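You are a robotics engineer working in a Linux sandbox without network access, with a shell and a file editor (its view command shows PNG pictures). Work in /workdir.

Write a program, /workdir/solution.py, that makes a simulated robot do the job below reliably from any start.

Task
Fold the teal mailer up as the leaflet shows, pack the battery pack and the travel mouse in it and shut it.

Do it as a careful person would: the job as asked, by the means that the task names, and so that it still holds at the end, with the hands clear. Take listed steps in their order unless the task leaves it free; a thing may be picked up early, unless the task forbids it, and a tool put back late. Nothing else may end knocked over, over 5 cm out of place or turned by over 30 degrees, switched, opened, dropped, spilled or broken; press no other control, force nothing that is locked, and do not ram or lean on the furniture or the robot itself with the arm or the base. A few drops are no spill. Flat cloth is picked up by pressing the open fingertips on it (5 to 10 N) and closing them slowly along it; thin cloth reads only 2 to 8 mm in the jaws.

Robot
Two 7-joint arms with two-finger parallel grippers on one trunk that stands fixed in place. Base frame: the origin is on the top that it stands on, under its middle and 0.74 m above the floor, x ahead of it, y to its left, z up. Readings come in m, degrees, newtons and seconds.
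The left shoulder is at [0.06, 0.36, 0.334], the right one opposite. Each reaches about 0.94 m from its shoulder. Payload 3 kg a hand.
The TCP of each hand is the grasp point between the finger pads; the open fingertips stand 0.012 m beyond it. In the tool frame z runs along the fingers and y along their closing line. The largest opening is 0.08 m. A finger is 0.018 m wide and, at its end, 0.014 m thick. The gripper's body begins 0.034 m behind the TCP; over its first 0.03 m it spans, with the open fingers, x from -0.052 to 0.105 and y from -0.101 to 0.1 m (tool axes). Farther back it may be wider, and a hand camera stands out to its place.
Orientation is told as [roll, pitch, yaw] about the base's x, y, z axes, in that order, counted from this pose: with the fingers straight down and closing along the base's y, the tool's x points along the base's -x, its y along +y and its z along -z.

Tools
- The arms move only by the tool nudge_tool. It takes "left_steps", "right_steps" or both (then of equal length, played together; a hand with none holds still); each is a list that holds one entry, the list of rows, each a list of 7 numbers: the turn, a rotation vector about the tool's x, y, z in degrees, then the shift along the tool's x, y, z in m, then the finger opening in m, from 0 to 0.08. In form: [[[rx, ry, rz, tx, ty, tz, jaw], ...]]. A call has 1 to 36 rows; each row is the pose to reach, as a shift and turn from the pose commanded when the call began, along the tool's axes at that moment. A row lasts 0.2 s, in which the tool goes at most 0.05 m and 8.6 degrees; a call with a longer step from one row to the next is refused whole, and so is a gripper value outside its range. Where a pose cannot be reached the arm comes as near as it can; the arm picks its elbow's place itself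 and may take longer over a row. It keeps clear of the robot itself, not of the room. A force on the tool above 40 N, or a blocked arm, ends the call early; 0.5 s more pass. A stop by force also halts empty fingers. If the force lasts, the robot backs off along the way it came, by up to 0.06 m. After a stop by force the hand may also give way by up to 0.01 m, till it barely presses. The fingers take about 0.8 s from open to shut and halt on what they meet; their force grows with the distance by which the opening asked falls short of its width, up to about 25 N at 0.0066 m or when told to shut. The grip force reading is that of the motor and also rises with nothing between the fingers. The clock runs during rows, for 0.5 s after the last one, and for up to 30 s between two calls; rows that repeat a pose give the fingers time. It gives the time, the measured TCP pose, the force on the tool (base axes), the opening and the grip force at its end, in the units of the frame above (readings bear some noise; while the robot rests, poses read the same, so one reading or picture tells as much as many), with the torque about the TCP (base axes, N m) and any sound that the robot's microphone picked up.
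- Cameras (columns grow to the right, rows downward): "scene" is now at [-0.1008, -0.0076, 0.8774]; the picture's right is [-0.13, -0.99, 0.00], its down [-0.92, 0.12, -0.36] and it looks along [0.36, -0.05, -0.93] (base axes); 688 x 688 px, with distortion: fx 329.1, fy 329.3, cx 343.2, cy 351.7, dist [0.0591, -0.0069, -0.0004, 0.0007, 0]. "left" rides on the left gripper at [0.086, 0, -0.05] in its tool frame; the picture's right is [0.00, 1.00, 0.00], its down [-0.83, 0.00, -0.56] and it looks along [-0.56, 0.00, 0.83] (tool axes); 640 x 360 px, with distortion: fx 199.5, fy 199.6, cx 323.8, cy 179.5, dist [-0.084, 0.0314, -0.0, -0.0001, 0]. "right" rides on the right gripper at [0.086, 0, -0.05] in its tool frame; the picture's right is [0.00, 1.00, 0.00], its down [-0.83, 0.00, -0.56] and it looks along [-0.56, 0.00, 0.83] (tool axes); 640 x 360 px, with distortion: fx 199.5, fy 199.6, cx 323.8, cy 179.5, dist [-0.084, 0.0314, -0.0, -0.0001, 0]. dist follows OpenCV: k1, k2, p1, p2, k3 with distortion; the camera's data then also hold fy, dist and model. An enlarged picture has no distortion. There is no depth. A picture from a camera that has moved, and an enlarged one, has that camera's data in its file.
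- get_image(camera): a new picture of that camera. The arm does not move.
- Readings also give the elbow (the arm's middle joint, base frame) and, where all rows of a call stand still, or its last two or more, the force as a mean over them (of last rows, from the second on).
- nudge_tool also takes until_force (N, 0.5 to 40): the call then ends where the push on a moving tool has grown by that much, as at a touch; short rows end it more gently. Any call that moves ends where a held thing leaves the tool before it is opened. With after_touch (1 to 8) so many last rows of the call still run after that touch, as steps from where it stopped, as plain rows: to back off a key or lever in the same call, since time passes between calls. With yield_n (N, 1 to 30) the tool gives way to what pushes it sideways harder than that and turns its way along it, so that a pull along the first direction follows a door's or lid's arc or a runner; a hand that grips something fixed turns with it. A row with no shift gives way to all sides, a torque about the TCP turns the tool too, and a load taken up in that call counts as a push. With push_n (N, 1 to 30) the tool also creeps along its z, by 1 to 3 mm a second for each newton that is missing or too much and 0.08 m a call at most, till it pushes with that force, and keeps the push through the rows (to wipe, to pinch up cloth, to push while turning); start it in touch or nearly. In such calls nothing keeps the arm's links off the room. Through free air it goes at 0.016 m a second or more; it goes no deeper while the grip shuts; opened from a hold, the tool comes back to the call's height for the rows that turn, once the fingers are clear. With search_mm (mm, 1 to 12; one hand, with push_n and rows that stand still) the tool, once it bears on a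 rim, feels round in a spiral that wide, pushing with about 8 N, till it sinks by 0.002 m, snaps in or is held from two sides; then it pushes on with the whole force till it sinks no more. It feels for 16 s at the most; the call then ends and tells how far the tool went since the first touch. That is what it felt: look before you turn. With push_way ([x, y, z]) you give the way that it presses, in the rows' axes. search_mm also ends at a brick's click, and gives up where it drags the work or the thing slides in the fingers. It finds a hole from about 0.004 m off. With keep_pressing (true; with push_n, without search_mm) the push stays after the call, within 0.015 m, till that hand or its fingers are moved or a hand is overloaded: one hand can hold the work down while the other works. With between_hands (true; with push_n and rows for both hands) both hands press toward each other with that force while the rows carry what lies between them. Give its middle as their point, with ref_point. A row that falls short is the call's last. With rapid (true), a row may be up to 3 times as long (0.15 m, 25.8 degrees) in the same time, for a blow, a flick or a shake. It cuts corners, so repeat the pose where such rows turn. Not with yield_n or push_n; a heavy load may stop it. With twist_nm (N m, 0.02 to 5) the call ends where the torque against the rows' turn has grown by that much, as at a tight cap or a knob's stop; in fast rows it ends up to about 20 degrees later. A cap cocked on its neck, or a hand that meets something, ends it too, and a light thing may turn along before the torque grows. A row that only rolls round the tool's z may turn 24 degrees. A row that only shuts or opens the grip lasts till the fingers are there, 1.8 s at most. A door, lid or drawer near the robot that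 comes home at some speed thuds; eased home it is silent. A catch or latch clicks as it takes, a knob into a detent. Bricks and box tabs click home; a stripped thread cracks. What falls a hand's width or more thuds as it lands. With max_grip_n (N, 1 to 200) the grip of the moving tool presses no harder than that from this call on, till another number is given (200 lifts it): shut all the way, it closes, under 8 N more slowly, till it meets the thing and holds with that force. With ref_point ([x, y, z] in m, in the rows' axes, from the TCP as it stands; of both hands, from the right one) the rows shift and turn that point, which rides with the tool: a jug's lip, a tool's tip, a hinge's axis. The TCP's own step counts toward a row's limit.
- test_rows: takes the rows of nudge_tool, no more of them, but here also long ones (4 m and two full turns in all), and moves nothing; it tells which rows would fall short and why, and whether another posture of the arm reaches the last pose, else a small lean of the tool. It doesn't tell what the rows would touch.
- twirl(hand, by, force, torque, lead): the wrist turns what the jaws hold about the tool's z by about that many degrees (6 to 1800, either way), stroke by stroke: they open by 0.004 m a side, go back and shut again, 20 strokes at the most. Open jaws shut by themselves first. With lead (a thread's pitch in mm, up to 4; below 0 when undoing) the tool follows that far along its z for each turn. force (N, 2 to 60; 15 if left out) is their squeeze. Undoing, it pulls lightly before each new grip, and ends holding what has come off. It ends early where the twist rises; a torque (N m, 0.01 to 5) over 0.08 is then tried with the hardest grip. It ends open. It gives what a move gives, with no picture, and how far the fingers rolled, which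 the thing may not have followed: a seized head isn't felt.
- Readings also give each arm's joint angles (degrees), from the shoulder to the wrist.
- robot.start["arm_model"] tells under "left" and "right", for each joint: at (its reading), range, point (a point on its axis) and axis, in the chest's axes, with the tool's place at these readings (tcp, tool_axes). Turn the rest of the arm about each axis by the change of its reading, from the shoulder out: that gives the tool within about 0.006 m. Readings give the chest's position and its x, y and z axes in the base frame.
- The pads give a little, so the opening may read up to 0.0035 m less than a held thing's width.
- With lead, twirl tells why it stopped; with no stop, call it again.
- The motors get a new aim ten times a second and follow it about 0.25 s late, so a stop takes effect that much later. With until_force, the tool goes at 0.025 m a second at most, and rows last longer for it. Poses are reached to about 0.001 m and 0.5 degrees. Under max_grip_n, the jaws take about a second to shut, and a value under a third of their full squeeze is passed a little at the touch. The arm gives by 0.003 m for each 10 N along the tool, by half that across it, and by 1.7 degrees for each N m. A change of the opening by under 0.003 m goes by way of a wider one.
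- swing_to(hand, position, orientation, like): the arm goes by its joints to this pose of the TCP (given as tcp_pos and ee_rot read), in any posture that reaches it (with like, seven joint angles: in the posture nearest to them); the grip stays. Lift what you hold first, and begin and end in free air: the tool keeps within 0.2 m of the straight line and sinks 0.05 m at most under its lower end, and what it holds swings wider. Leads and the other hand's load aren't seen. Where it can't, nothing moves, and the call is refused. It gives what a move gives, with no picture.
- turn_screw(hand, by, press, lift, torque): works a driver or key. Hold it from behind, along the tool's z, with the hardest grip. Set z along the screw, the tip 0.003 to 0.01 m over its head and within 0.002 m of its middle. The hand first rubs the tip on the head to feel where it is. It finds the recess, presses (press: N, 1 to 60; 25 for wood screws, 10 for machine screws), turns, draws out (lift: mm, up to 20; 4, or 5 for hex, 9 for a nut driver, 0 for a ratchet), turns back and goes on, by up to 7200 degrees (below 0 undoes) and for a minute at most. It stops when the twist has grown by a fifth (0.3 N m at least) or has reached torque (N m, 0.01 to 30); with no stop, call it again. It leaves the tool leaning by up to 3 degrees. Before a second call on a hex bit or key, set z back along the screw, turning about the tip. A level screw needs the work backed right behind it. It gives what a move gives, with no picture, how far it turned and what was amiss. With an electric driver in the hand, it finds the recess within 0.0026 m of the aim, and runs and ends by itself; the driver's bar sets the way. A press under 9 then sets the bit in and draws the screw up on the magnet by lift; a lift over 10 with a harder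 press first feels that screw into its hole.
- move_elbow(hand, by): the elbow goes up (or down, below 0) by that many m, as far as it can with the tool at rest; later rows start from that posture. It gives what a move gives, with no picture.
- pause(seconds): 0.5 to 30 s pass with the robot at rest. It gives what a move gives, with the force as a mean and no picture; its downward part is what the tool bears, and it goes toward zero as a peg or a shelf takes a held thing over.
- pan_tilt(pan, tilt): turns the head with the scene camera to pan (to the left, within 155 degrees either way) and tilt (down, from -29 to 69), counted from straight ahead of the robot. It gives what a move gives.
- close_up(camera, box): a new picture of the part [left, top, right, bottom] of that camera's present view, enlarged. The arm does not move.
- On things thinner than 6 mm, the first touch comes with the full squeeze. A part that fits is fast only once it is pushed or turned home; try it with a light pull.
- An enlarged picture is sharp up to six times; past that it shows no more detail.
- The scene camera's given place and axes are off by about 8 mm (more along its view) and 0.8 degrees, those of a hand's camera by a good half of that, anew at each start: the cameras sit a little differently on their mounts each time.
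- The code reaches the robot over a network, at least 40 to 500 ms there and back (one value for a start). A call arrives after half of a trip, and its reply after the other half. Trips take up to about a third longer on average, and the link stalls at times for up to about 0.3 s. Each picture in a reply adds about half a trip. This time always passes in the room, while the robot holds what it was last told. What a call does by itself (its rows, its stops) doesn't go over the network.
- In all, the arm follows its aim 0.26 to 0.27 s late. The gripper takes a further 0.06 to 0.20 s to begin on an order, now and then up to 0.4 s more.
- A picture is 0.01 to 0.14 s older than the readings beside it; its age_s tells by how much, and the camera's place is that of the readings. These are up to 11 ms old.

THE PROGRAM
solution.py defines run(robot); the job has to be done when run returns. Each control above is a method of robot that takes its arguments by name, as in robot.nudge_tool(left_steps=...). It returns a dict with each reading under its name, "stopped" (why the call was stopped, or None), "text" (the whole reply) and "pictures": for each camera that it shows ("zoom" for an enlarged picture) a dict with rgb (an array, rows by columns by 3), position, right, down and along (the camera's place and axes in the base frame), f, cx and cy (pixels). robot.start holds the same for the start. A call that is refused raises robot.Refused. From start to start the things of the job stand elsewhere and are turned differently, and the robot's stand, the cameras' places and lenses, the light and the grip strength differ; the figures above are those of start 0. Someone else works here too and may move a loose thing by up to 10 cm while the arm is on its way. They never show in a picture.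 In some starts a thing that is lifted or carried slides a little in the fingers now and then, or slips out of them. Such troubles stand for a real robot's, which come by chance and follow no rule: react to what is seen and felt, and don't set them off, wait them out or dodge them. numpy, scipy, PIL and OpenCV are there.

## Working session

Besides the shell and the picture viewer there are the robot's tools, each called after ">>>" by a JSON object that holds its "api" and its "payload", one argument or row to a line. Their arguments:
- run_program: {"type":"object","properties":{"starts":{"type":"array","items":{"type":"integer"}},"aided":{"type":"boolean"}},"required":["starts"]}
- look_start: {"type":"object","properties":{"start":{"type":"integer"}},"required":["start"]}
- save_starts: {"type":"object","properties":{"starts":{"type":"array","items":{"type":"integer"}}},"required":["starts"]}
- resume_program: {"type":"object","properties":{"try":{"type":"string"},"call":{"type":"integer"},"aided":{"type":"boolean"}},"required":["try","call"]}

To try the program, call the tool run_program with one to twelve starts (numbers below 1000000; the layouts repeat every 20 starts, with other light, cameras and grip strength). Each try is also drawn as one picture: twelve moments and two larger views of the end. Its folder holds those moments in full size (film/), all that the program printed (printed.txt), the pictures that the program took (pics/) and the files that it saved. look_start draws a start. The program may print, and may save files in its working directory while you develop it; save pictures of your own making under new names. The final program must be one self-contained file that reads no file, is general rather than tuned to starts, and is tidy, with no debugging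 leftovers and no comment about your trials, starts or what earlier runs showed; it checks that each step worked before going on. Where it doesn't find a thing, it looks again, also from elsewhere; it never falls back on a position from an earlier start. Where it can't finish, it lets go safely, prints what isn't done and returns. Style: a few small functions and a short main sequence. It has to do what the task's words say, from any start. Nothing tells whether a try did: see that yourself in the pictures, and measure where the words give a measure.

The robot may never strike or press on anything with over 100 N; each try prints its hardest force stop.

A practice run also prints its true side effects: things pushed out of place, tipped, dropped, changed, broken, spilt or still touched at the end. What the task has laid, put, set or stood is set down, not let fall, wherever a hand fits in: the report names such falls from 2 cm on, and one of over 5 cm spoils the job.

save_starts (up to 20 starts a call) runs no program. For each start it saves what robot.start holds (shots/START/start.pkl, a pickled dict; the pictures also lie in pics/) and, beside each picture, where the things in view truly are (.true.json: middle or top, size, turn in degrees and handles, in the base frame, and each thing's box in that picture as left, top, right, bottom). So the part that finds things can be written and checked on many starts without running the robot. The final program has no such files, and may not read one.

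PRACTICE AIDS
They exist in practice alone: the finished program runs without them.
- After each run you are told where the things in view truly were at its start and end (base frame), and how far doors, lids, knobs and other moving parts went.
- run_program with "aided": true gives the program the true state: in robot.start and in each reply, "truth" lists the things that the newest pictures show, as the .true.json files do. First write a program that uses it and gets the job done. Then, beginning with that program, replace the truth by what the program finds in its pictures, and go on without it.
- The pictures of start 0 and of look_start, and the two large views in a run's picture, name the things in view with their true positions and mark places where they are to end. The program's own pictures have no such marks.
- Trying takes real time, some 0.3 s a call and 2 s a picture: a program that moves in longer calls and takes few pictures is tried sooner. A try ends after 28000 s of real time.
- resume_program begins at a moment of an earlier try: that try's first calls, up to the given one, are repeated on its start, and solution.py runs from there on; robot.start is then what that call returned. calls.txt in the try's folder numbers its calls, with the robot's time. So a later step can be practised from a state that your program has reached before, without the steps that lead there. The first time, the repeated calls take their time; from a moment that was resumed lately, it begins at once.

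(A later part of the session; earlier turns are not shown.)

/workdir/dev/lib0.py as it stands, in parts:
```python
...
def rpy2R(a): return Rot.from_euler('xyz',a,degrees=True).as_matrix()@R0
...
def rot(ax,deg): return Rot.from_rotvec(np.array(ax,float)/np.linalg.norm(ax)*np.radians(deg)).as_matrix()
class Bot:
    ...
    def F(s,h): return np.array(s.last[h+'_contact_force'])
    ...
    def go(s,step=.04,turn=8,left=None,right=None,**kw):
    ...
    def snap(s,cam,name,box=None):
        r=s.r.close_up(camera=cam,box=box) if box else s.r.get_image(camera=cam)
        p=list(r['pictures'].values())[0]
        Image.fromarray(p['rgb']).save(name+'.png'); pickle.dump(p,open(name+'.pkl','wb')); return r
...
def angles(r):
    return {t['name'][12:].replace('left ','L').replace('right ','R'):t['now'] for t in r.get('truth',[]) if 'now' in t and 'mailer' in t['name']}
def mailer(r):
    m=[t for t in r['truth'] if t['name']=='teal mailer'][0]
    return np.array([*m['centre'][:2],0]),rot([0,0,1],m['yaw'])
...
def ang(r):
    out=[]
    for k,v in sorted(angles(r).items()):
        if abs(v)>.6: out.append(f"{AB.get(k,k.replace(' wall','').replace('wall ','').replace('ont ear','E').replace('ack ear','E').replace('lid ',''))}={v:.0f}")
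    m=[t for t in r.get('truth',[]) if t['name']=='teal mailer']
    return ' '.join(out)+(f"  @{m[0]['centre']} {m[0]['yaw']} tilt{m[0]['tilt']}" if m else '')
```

View /workdir/pics/m.png

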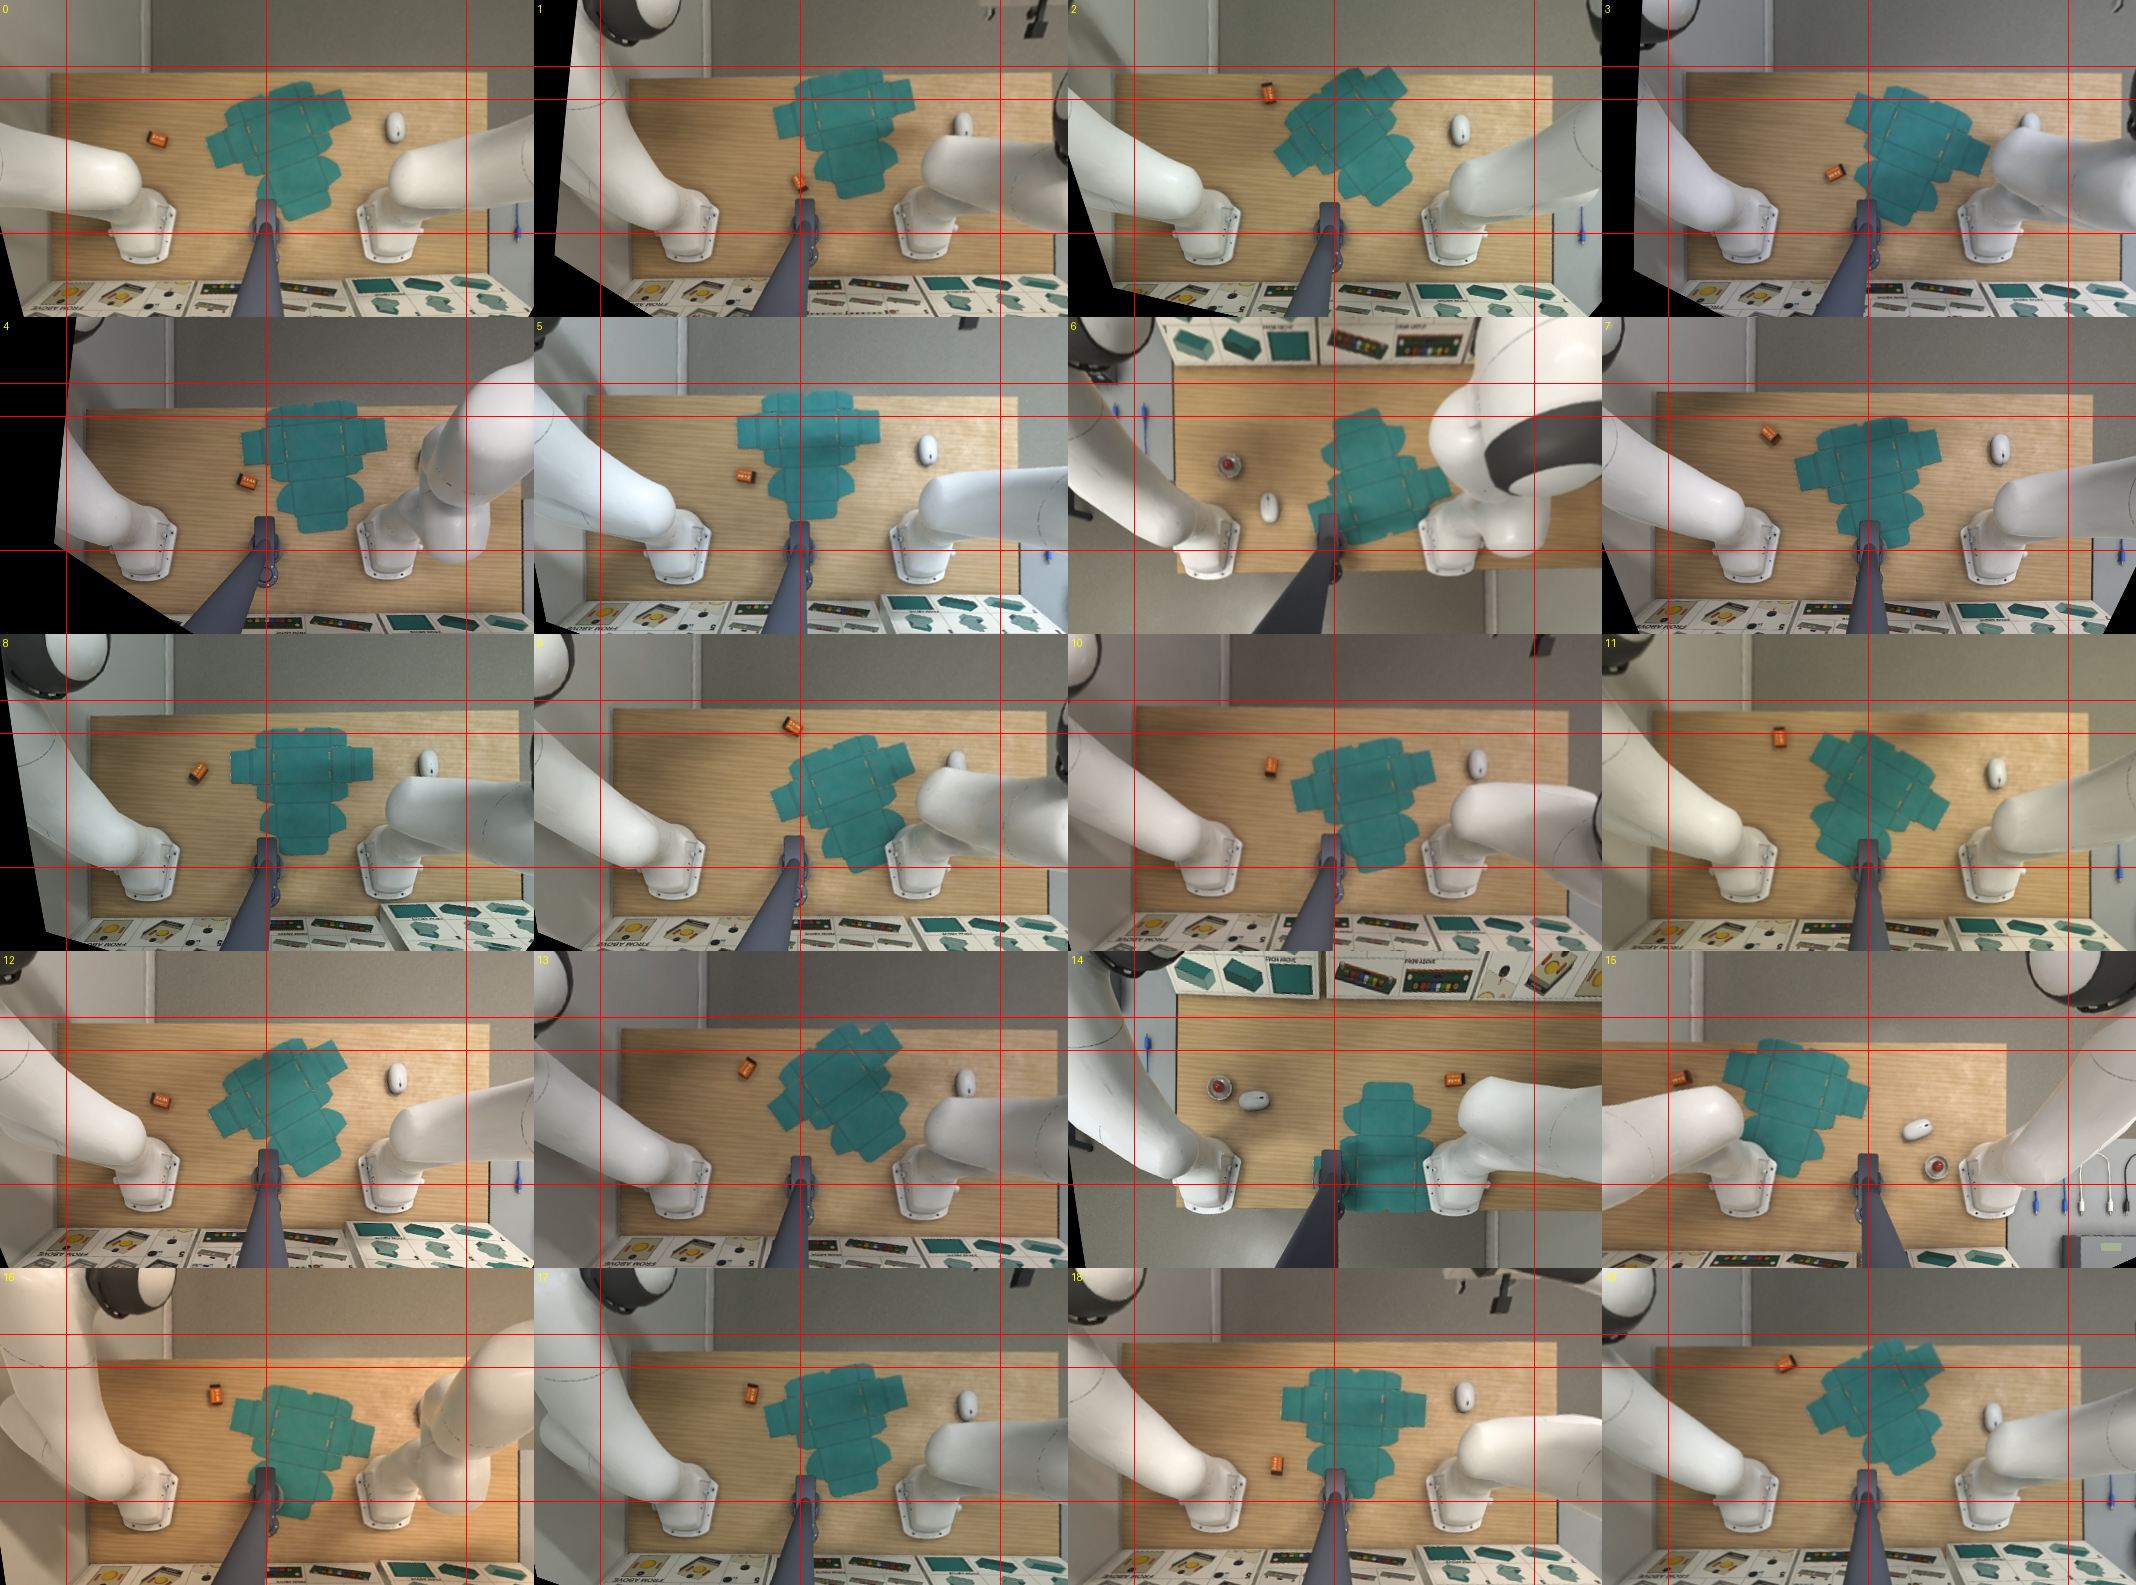

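```bash
cd /workdir && cat dev/lib0.py && ls dev runs shots | head -100
```

```text
import numpy as np, pickle, time
from PIL import Image
from scipy.spatial.transform import Rotation as Rot, Slerp
np.set_printoptions(precision=4,suppress=True,linewidth=200)
R0=np.diag([-1.,1,-1])
def rpy2R(a): return Rot.from_euler('xyz',a,degrees=True).as_matrix()@R0
def R2rpy(R): return Rot.from_matrix(R@R0).as_euler('xyz',degrees=True)
def rot(ax,deg): return Rot.from_rotvec(np.array(ax,float)/np.linalg.norm(ax)*np.radians(deg)).as_matrix()
class Bot:
    def __init__(s,robot):
        s.r=robot; s.last=robot.start; s.cmd={}; s.jaw={}; s.n=0
        for h in('left','right'): s.sync(h); s.jaw[h]=min(.08,max(0,s.last[h+'_finger_gap']))
    def pose(s,h): return np.array(s.last[h+'_tcp_pos']),rpy2R(s.last[h+'_ee_rot'])
    def sync(s,h): s.cmd[h]=s.pose(h)
    def F(s,h): return np.array(s.last[h+'_contact_force'])
    def dense(s,h,way,step,turn):
        p,R=s.cmd[h]; j=s.jaw[h]; out=[]
        for w in way:
            q=np.array(w[0],float) if w[0] is not None else p; Q=w[1] if w[1] is not None else R; k=w[2] if len(w)>2 else j
            rv=Rot.from_matrix(R.T@Q).as_rotvec()
            n=max(1,int(np.ceil(max(np.linalg.norm(q-p)/step,np.degrees(np.linalg.norm(rv))/turn)-1e-9)))
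            for i in range(1,n+1): out.append((p+(q-p)*i/n,R@Rot.from_rotvec(rv*i/n).as_matrix(),k))
            p,R,j=q,Q,k
        return out
    def go(s,step=.04,turn=8,left=None,right=None,**kw):
        P={h:s.dense(h,w,step,turn) for h,w in(('left',left),('right',right)) if w}
        n=max(map(len,P.values()))
        for h in P: P[h]+= [P[h][-1]]*(n-len(P[h]))
        for a in range(0,n,36):
            args={}
            for h in P:
                p,R=s.cmd[h]
                args[h+'_steps']=[[[*map(float,Rot.from_matrix(R.T@Q).as_rotvec(degrees=True)),*map(float,R.T@(q-p)),float(k)] for q,Q,k in P[h][a:a+36]]]
            s.last=s.r.nudge_tool(**args,**kw)
            for h in P:
                q,Q,k=P[h][a:a+36][-1]; s.cmd[h]=(q,Q); s.jaw[h]=k
            if s.last['stopped']:
                print('STOP',s.last['stopped'])
                for h in P: s.sync(h)
                break
        return s.last
    def swing(s,h,p,R,**kw):
        s.last=s.r.swing_to(hand=h,position=list(map(float,p)),orientation=list(map(float,R2rpy(R))),**kw); s.sync(h)
    def snap(s,cam,name,box=None):
        r=s.r.close_up(camera=cam,box=box) if box else s.r.get_image(camera=cam)
        p=list(r['pictures'].values())[0]
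        Image.fromarray(p['rgb']).save(name+'.png'); pickle.dump(p,open(name+'.pkl','wb')); return r
    def say(s,tag=''):
        l=s.last
        print(tag,'t=%.1f'%l['time_s'],*[f"| {h[0]} p{l[h+'_tcp_pos']} d{((np.array(l[h+'_tcp_pos'])-s.cmd[h][0])*1000).round(1)} F{l[h+'_contact_force']} g{l[h+'_finger_gap']}" for h in('left','right')])
def angles(r):
    return {t['name'][12:].replace('left ','L').replace('right ','R'):t['now'] for t in r.get('truth',[]) if 'now' in t and 'mailer' in t['name']}
def mailer(r):
    m=[t for t in r['truth'] if t['name']=='teal mailer'][0]
    return np.array([*m['centre'][:2],0]),rot([0,0,1],m['yaw'])
AB={'front wall':'F','back wall':'B','lid':'lid','tuck flap':'tuck'}
def ang(r):
    out=[]
    for k,v in sorted(angles(r).items()):
        if abs(v)>.6: out.append(f"{AB.get(k,k.replace(' wall','').replace('wall ','').replace('ont ear','E').replace('ack ear','E').replace('lid ',''))}={v:.0f}")
    m=[t for t in r.get('truth',[]) if t['name']=='teal mailer']
    return ' '.join(out)+(f"  @{m[0]['centre']} {m[0]['yaw']} tilt{m[0]['tilt']}" if m else '')
dev:
e1.py
lib0.py
mont.py
pr.sh
rect.npy
rect.py

runs:
002_start0
003_start14
004_start14
005_start5
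006_start8
007_start5
008_start5
009_start5
010_start5
011_start5
012_start5
013_start5
014_start5

shots:
0
1
10
11
12
13
14
15
16
17
18
19
2
3
4
5
6
7
8
9
```

View /workdir/start0/pics/000_scene.png

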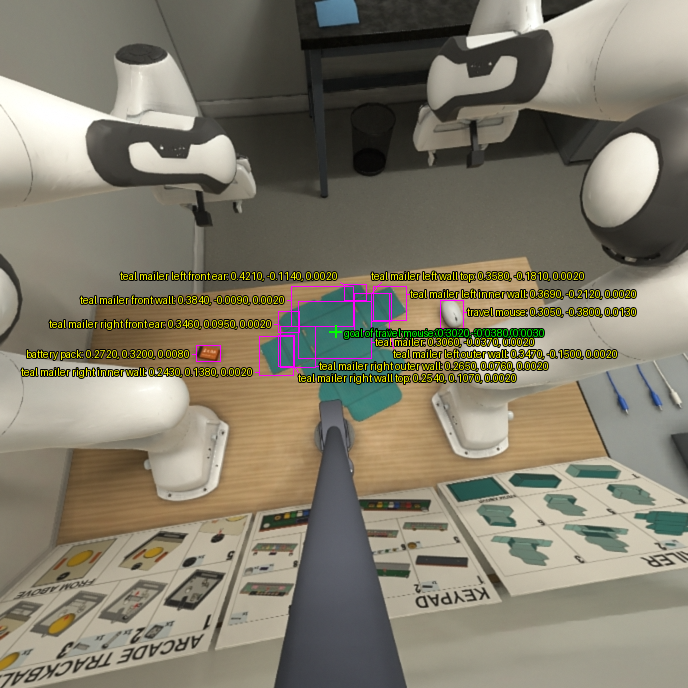

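```bash
cd /workdir && cat dev/e1.py; for d in 011 012 013 014; do echo == $d; tail -n 4 runs/${d}_start5/calls.txt | cut -c1-150; done; cat dev/mont.py dev/pr.sh; python -c "
import pickle;d=pickle.load(open('shots/5/start.pkl','rb'));print(d.keys());print(d['arm_model']['left'])"
```

```text
def run(robot):
    b=Bot(robot); o,M=mailer(robot.start)
    W=lambda x,y,z:o+M@[x,y,z]
    R1=rpy2R([0,0,-90]); RL=M@R1
    def at(a,r=.0582,dep=.012):
        c,s=np.cos(np.radians(a)),np.sin(np.radians(a))
        lean=np.interp(a,[0,45,90,180],[30,10,0,0]); R=rot([1,0,0],lean)@R1
        dep=np.interp(a,[0,80,100,180],[.012,.008,.0,0]); r=np.interp(a,[0,80,100,180],[r,r,.05,.05])
        return o+M@(np.array([-.06,-.054-r*c-.0015*s+.004,.0015+r*s-.0015*c])-R@[.009,0,.012-dep]),M@R
    p,R=at(0)
    b.go(left=[([.4,.15,.2],rpy2R([0,0,0]),0.08),(W(.125,0.02,.03),RL)],right=[(p+[.02,0,.1],R,0.),(p+[.02,0,.0],R)])
    b.go(left=[(W(.125,0.02,.007),RL)]*2,right=[(p+[.005,0,0],R)]*2,step=.003)
    prev=0
    def A(n): return angles(b.snap('right',n)).get('front wall')
    for a,hold in [(35,0),(50,0),(65,0),(95,0),(95,20),(95,0),(120,0),(140,0),(155,0),(170,0),(170,20)]:
        if a==140: b.go(left=[(W(.125,0.02,.04),RL),(W(.125,0.07,.04),RL),(W(.125,0.07,.02),RL),(W(.125,0.07,.01),RL)],step=.01)
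        b.go(right=[at(x) for x in np.arange(prev,a+.1,5)]+[at(a)],step=.01); s=f"{a} {A('a')}"
        if hold: b.last=robot.pause(seconds=2); s+=str(b.F('right')); robot.pause(seconds=hold); b.last=robot.pause(seconds=2); s+=str(b.F('right'))
        prev=max(0,a-85)
        b.go(right=[at(x) for x in np.arange(a,prev-.1,-5)],step=.01)
        print(s,'| rest',A('r'))
    b.go(right=[(W(-.04,-.16,.1),RL)])
    for i in range(2): print(ang(b.snap('scene','s'))); robot.pause(seconds=30)
== 011
29 79.9 s get_image
30 101.0 s pause
31 101.2 s get_image
32 122.3 s pause
== 012
29 80.3 s get_image
30 101.4 s pause
31 101.6 s get_image
32 122.7 s pause
== 013
54 135.7 s get_image
55 156.9 s pause
56 157.0 s get_image
57 178.3 s pause
== 014
55 166.2 s get_image
56 197.6 s pause
57 197.8 s get_image
58 229.0 s pause
import sys,glob,os
from PIL import Image,ImageDraw
# mont.py cols width names... (names relative to newest run unless they hold a slash)
cols,w=int(sys.argv[1]),int(sys.argv[2]); d=os.environ.get('D') or sorted(glob.glob('/workdir/runs/*'),key=lambda s:int(os.path.basename(s).split('_')[0]))[-1]
fs=[]
for n in sys.argv[3:]: fs+=sorted(glob.glob(n if n.startswith(('/','runs')) else f'{d}/{n}'+('' if n.endswith('.png') else '.png')))
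ims=[Image.open(f).convert('RGB') for f in fs]; ims=[i.resize((w,int(i.height*w/i.width)),Image.LANCZOS) for i in ims]
rows=[ims[i:i+cols] for i in range(0,len(ims),cols)]
W=Image.new('RGB',(w*cols,sum(max(i.height for i in r) for r in rows))); y=0;k=0
for r in rows:
    for j,i in enumerate(r):
        ImageDraw.Draw(i).text((4,2),os.path.basename(fs[k]),fill=(255,255,0)); k+=1; W.paste(i,(j*w,y))
    y+=max(i.height for i in r)
W.save('/workdir/pics/m.png')
d=$(ls -d /workdir/runs/* | sort -V | tail -1); cat $d/printed.txt
dict_keys(['stopped', 'text', 'time_s', 'left_tcp_pos', 'left_ee_rot', 'left_contact_force', 'left_ft_torque', 'left_finger_gap', 'left_grip_force', 'left_joint angles', 'left_elbow', 'right_tcp_pos', 'right_ee_rot', 'right_contact_force', 'right_ft_torque', 'right_finger_gap', 'right_grip_force', 'right_joint angles', 'right_elbow', 'chest position', 'chest axes', 'head pan, tilt', 'pictures', 'arm_model'])
{'at': [9.8, 15.12, 4.32, 107.32, -1.33, 57.61, 14.67], 'range': [[-164.0, 164.0], [-99.0, 99.0], [-164.0, 164.0], [6.0, 174.0], [-164.0, 164.0], [-33.0, 179.0], [-209.0, 119.0]], 'point': [[0.06, 0.36, 0.0], [0.06, 0.36, 0.0], [0.1412, 0.346, 0.3051], [0.2184, 0.3263, 0.2836], [0.5753, 0.2348, 0.1476], [0.5753, 0.2348, 0.1476], [0.6604, 0.2125, 0.0406]], 'axis': [[0.0, 0.0, -1.0], [0.1702, 0.9854, 0.0], [-0.257, 0.0444, -0.9654], [0.2414, 0.9702, -0.0196], [-0.8169, 0.2141, 0.5356], [0.2535, 0.9673, 0.0], [0.0, 0.0, 1.0]], 'slides': [False, False, False, False, False, False, False], 'tcp': [0.6605, 0.2125, -0.0594], 'tool_axes': [[-1.0, 0.0002, 0.0], [0.0002, 1.0, 0.0], [0.0, 0.0, -1.0]]}
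```

```bash
cd /workdir && cat > dev/e1.py <<'EOF'
def run(robot):
    b=Bot(robot); o,M=mailer(robot.start)
    W=lambda x,y,z:o+M@[x,y,z]
    R1=rpy2R([0,0,-90]); RL=M@R1
    def at(a,r=.0582,dep=.012):
        c,s=np.cos(np.radians(a)),np.sin(np.radians(a))
        lean=np.interp(a,[0,45,90,180],[30,10,0,0]); R=rot([1,0,0],lean)@R1
        dep=np.interp(a,[0,80,100,180],[.012,.008,.0,0]); r=np.interp(a,[0,80,100,180],[r,r,.05,.05])
        return o+M@(np.array([-.06,-.054-r*c-.0015*s+.004,.0015+r*s-.0015*c])-R@[.009,0,.012-dep]),M@R
    p,R=at(0)
    b.go(left=[([.4,.15,.2],rpy2R([0,0,0]),0.08),(W(.125,0.02,.03),RL)],right=[(p+[.02,0,.1],R,0.),(p+[.02,0,.0],R)])
    b.go(left=[(W(.125,0.02,.007),RL)]*2,right=[(p+[.005,0,0],R)]*2,step=.003)
    prev=0
    def A(n): return angles(b.snap('right',n)).get('front wall')
    for a,hold in [(130,0),(130,1),(130,1),(130,2),(130,4),(130,8)]:
        b.go(right=[at(x) for x in np.arange(prev,a+.1,5)]+[at(a)],step=.01); s=f"{a} {A('a')} t={b.last['time_s']}"
        for i in range(hold): b.last=robot.pause(seconds=30)
        s+=f" t={b.last['time_s']} {b.F('right')}"
        prev=55
        b.go(right=[at(x) for x in np.arange(a,prev-.1,-5)],step=.01)
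        print(s,'| rest',A('r'))
    b.go(right=[(W(-.04,-.16,.1),RL)])
    for i in range(3): print(ang(b.snap('scene','s'))); robot.pause(seconds=30); robot.pause(seconds=30)
EOF
cat dev/lib0.py dev/e1.py > solution.py
```

```text
(no output)
```

>>> {"api": "run_program", "payload": {
  "starts": [5],
  "aided": true
}}

```text
start 5: the program ran to its end; ended at 740 s after 52 calls; force stops 0; side effects: mailer is still touched; mailer right inner is still touched; picture: runs/015_start5/film.png
truly, at the start (base frame, m): teal mailer middle [0.372, -0.025, 0.002], turned 92.0 degrees; battery pack middle [0.228, 0.159, 0.008], turned 80.0 degrees; teal mailer inside top [0.368, -0.026, 0.003], turned 92.0 degrees; travel mouse middle [0.305, -0.38, 0.013], turned 96.0 degrees; teal mailer left inner wall middle [0.38, -0.211, 0.002], turned to 0.0 degrees (shut 90.0, open 0.0); teal mailer left wall top middle [0.378, -0.179, 0.002], turned to 0.0 degrees (shut 90.0, open 0.0); teal mailer left front ear middle [0.459, -0.133, 0.002], turned to -0.0 degrees (shut 90.0, open 0.0); teal mailer left outer wall middle [0.377, -0.146, 0.002], turned to -0.0 degrees (shut 90.0, open 0.0); teal mailer right front ear middle [0.449, 0.089, 0.002], turned to -0.0 degrees (shut 90.0, open 0.0); teal mailer left back ear middle [0.294, -0.14, 0.002], turned to 0.0 degrees (shut 90.0, open 0.0); teal mailer right inner wall middle [0.364, 0.16, 0.002], turned to 0.0 degrees (shut 90.0, open 0.0); teal mailer front wall middle [0.455, -0.022, 0.002], turned to -0.0 degrees (shut 90.0, open 0.0); teal mailer right wall top middle [0.365, 0.128, 0.002], turned to 0.0 degrees (shut 90.0, open 0.0); teal mailer right outer wall middle [0.366, 0.095,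 0.002], turned to -0.0 degrees (shut 90.0, open 0.0); teal mailer left lid wing middle [0.21, -0.134, 0.002], turned to 0.0 degrees (shut 90.0, open 0.0); teal mailer back wall middle [0.288, -0.029, 0.002], turned to -0.0 degrees (shut 90.0, open 0.0)
truly, at the end (base frame, m): teal mailer middle [0.37, -0.027, 0.002], turned 91.0 degrees; battery pack middle [0.228, 0.159, 0.008], turned 80.0 degrees; teal mailer inside top [0.367, -0.028, 0.003], turned 91.0 degrees; travel mouse middle [0.305, -0.38, 0.013], turned 96.0 degrees; teal mailer right outer wall middle [0.367, 0.093, 0.002], turned to 0.0 degrees (shut 90.0, open 0.0); teal mailer right wall top middle [0.367, 0.126, 0.002], turned to -0.4 degrees (shut 90.0, open 0.0); teal mailer right inner wall middle [0.366, 0.158, 0.002], turned to 0.5 degrees (shut 90.0, open 0.0); teal mailer right back ear middle [0.286, 0.082, 0.002], turned to 0.6 degrees (shut 90.0, open 0.0); teal mailer right front ear middle [0.428, 0.085, 0.029], turned to 0.2 degrees (shut 90.0, open 0.0); teal mailer front wall middle [0.431, -0.026, 0.03], turned to 77.1 degrees (shut 90.0, open 0.0); teal mailer back wall middle [0.287, -0.03, 0.002], turned to 0.0 degrees (shut 90.0, open 0.0); teal mailer left front ear middle [0.434, -0.137, 0.029], turned to 0.0 degrees (shut 90.0, open 0.0); teal mailer right lid wing middle [0.202, 0.069, 0.002], turned to 0.7 degrees (shut 90.0, open 0.0); teal mailer lid middle [0.205, -0.032, 0.002], turned to -0.0 degrees (shut 90.0, open 0.0); teal mailer left outer wall middle [0.374, -0.148, 0.002], turned to -0.0 degrees (shut 90.0, open 0.0); teal mailer left wall top middle [0.374, -0.181, 0.002], turned to -0.0 degrees (shut 90.0, open 0.0)
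truly, parts that move: teal mailer left inner wall turns from 90 (shut) to 0 (open) degrees: 0 at the start, 0 to 0 on the way, 0 at the end; teal mailer left wall top turns from 90 (shut) to 0 (open) degrees: 0 at the start, 0 to 0 on the way, -0 at the end; teal mailer left front ear turns from 90 (shut) to 0 (open) degrees: -0 at the start, -0 to -0 on the way, 0 at the end; teal mailer left outer wall turns from 90 (shut) to 0 (open) degrees: -0 at the start, -0 to -0 on the way, -0 at the end; teal mailer right front ear turns from 90 (shut) to 0 (open) degrees: -0 at the start, -0 to 0.8 on the way, 0.2 at the end; teal mailer left back ear turns from 90 (shut) to 0 (open) degrees: 0 at the start, 0 to 0 on the way, -0 at the end; teal mailer right inner wall turns from 90 (shut) to 0 (open) degrees: 0 at the start, 0 to 0.5 on the way, 0.5 at the end; teal mailer front wall turns from 90 (shut) to 0 (open) degrees: -0 at the start, -0 to 130.4 on the way, 77.1 at the end
130 127.8 t=12.0 t=12.0 [2.  0.2 2.1] | rest 67.4
130 129.6 t=21.0 t=52.2 [2.  0.4 1.6] | rest 77.0
130 130.4 t=60.8 t=91.9 [1.6 0.  2.1] | rest 77.3
130 129.9 t=100.5 t=162.3 [ 1.4 -0.6  2. ] | rest 77.3
130 130.0 t=170.9 t=294.1 [1.  0.4 1.3] | rest 77.3
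130 130.1 t=302.6 t=548.5 [ 1.1 -1.1  1.6] | rest 77.3
RbE=1 Rwing=1 F=77  @[0.37, -0.027, 0.002] 91.0 tilt0
RbE=1 Rwing=1 F=77  @[0.37, -0.027, 0.002] 91.0 tilt0
RbE=1 Rwing=1 F=77  @[0.37, -0.027, 0.002] 91.0 tilt0
```

```bash
cd /workdir
cat runs/014_start5/printed.txt | cut -c1-200 | tail -12
cat > dev/e1.py <<'EOF'
def run(robot):
    t=time.time()
    robot.pause(seconds=15)
    print(t,time.time()-t); t=time.time()
    robot.get_image(camera='left')
    print(time.time()-t)
EOF
cat dev/lib0.py dev/e1.py > solution.py
```

```text
65 64.6 | rest 31.6
95 94.4 | rest 48.2
95 94.6[ 2.3 -0.3 -0.3][ 3.4 -0.1  0.2] | rest 55.0
95 94.7 | rest 55.0
120 119.6 | rest 63.8
140 135.9 | rest 73.6
155 143.0 | rest 80.9
STOP stopped in row 22 (right hand): the force on the tool passed its limit at 42 N (the readings are from after the stop); the commanded pose is now the measured one
170 140.7 | rest 83.6
170 145.6[-3.2 -2.9 25.9][-2.3  1.4 11.9] | rest 95.5
LfrE=-38 RbE=1 RfrE=-38 Rwing=1 F=96  @[0.354, -0.032, 0.002] 84.0 tilt0
LfrE=-38 RbE=1 RfrE=-38 Rwing=1 F=95  @[0.354, -0.032, 0.002] 84.0 tilt0
```

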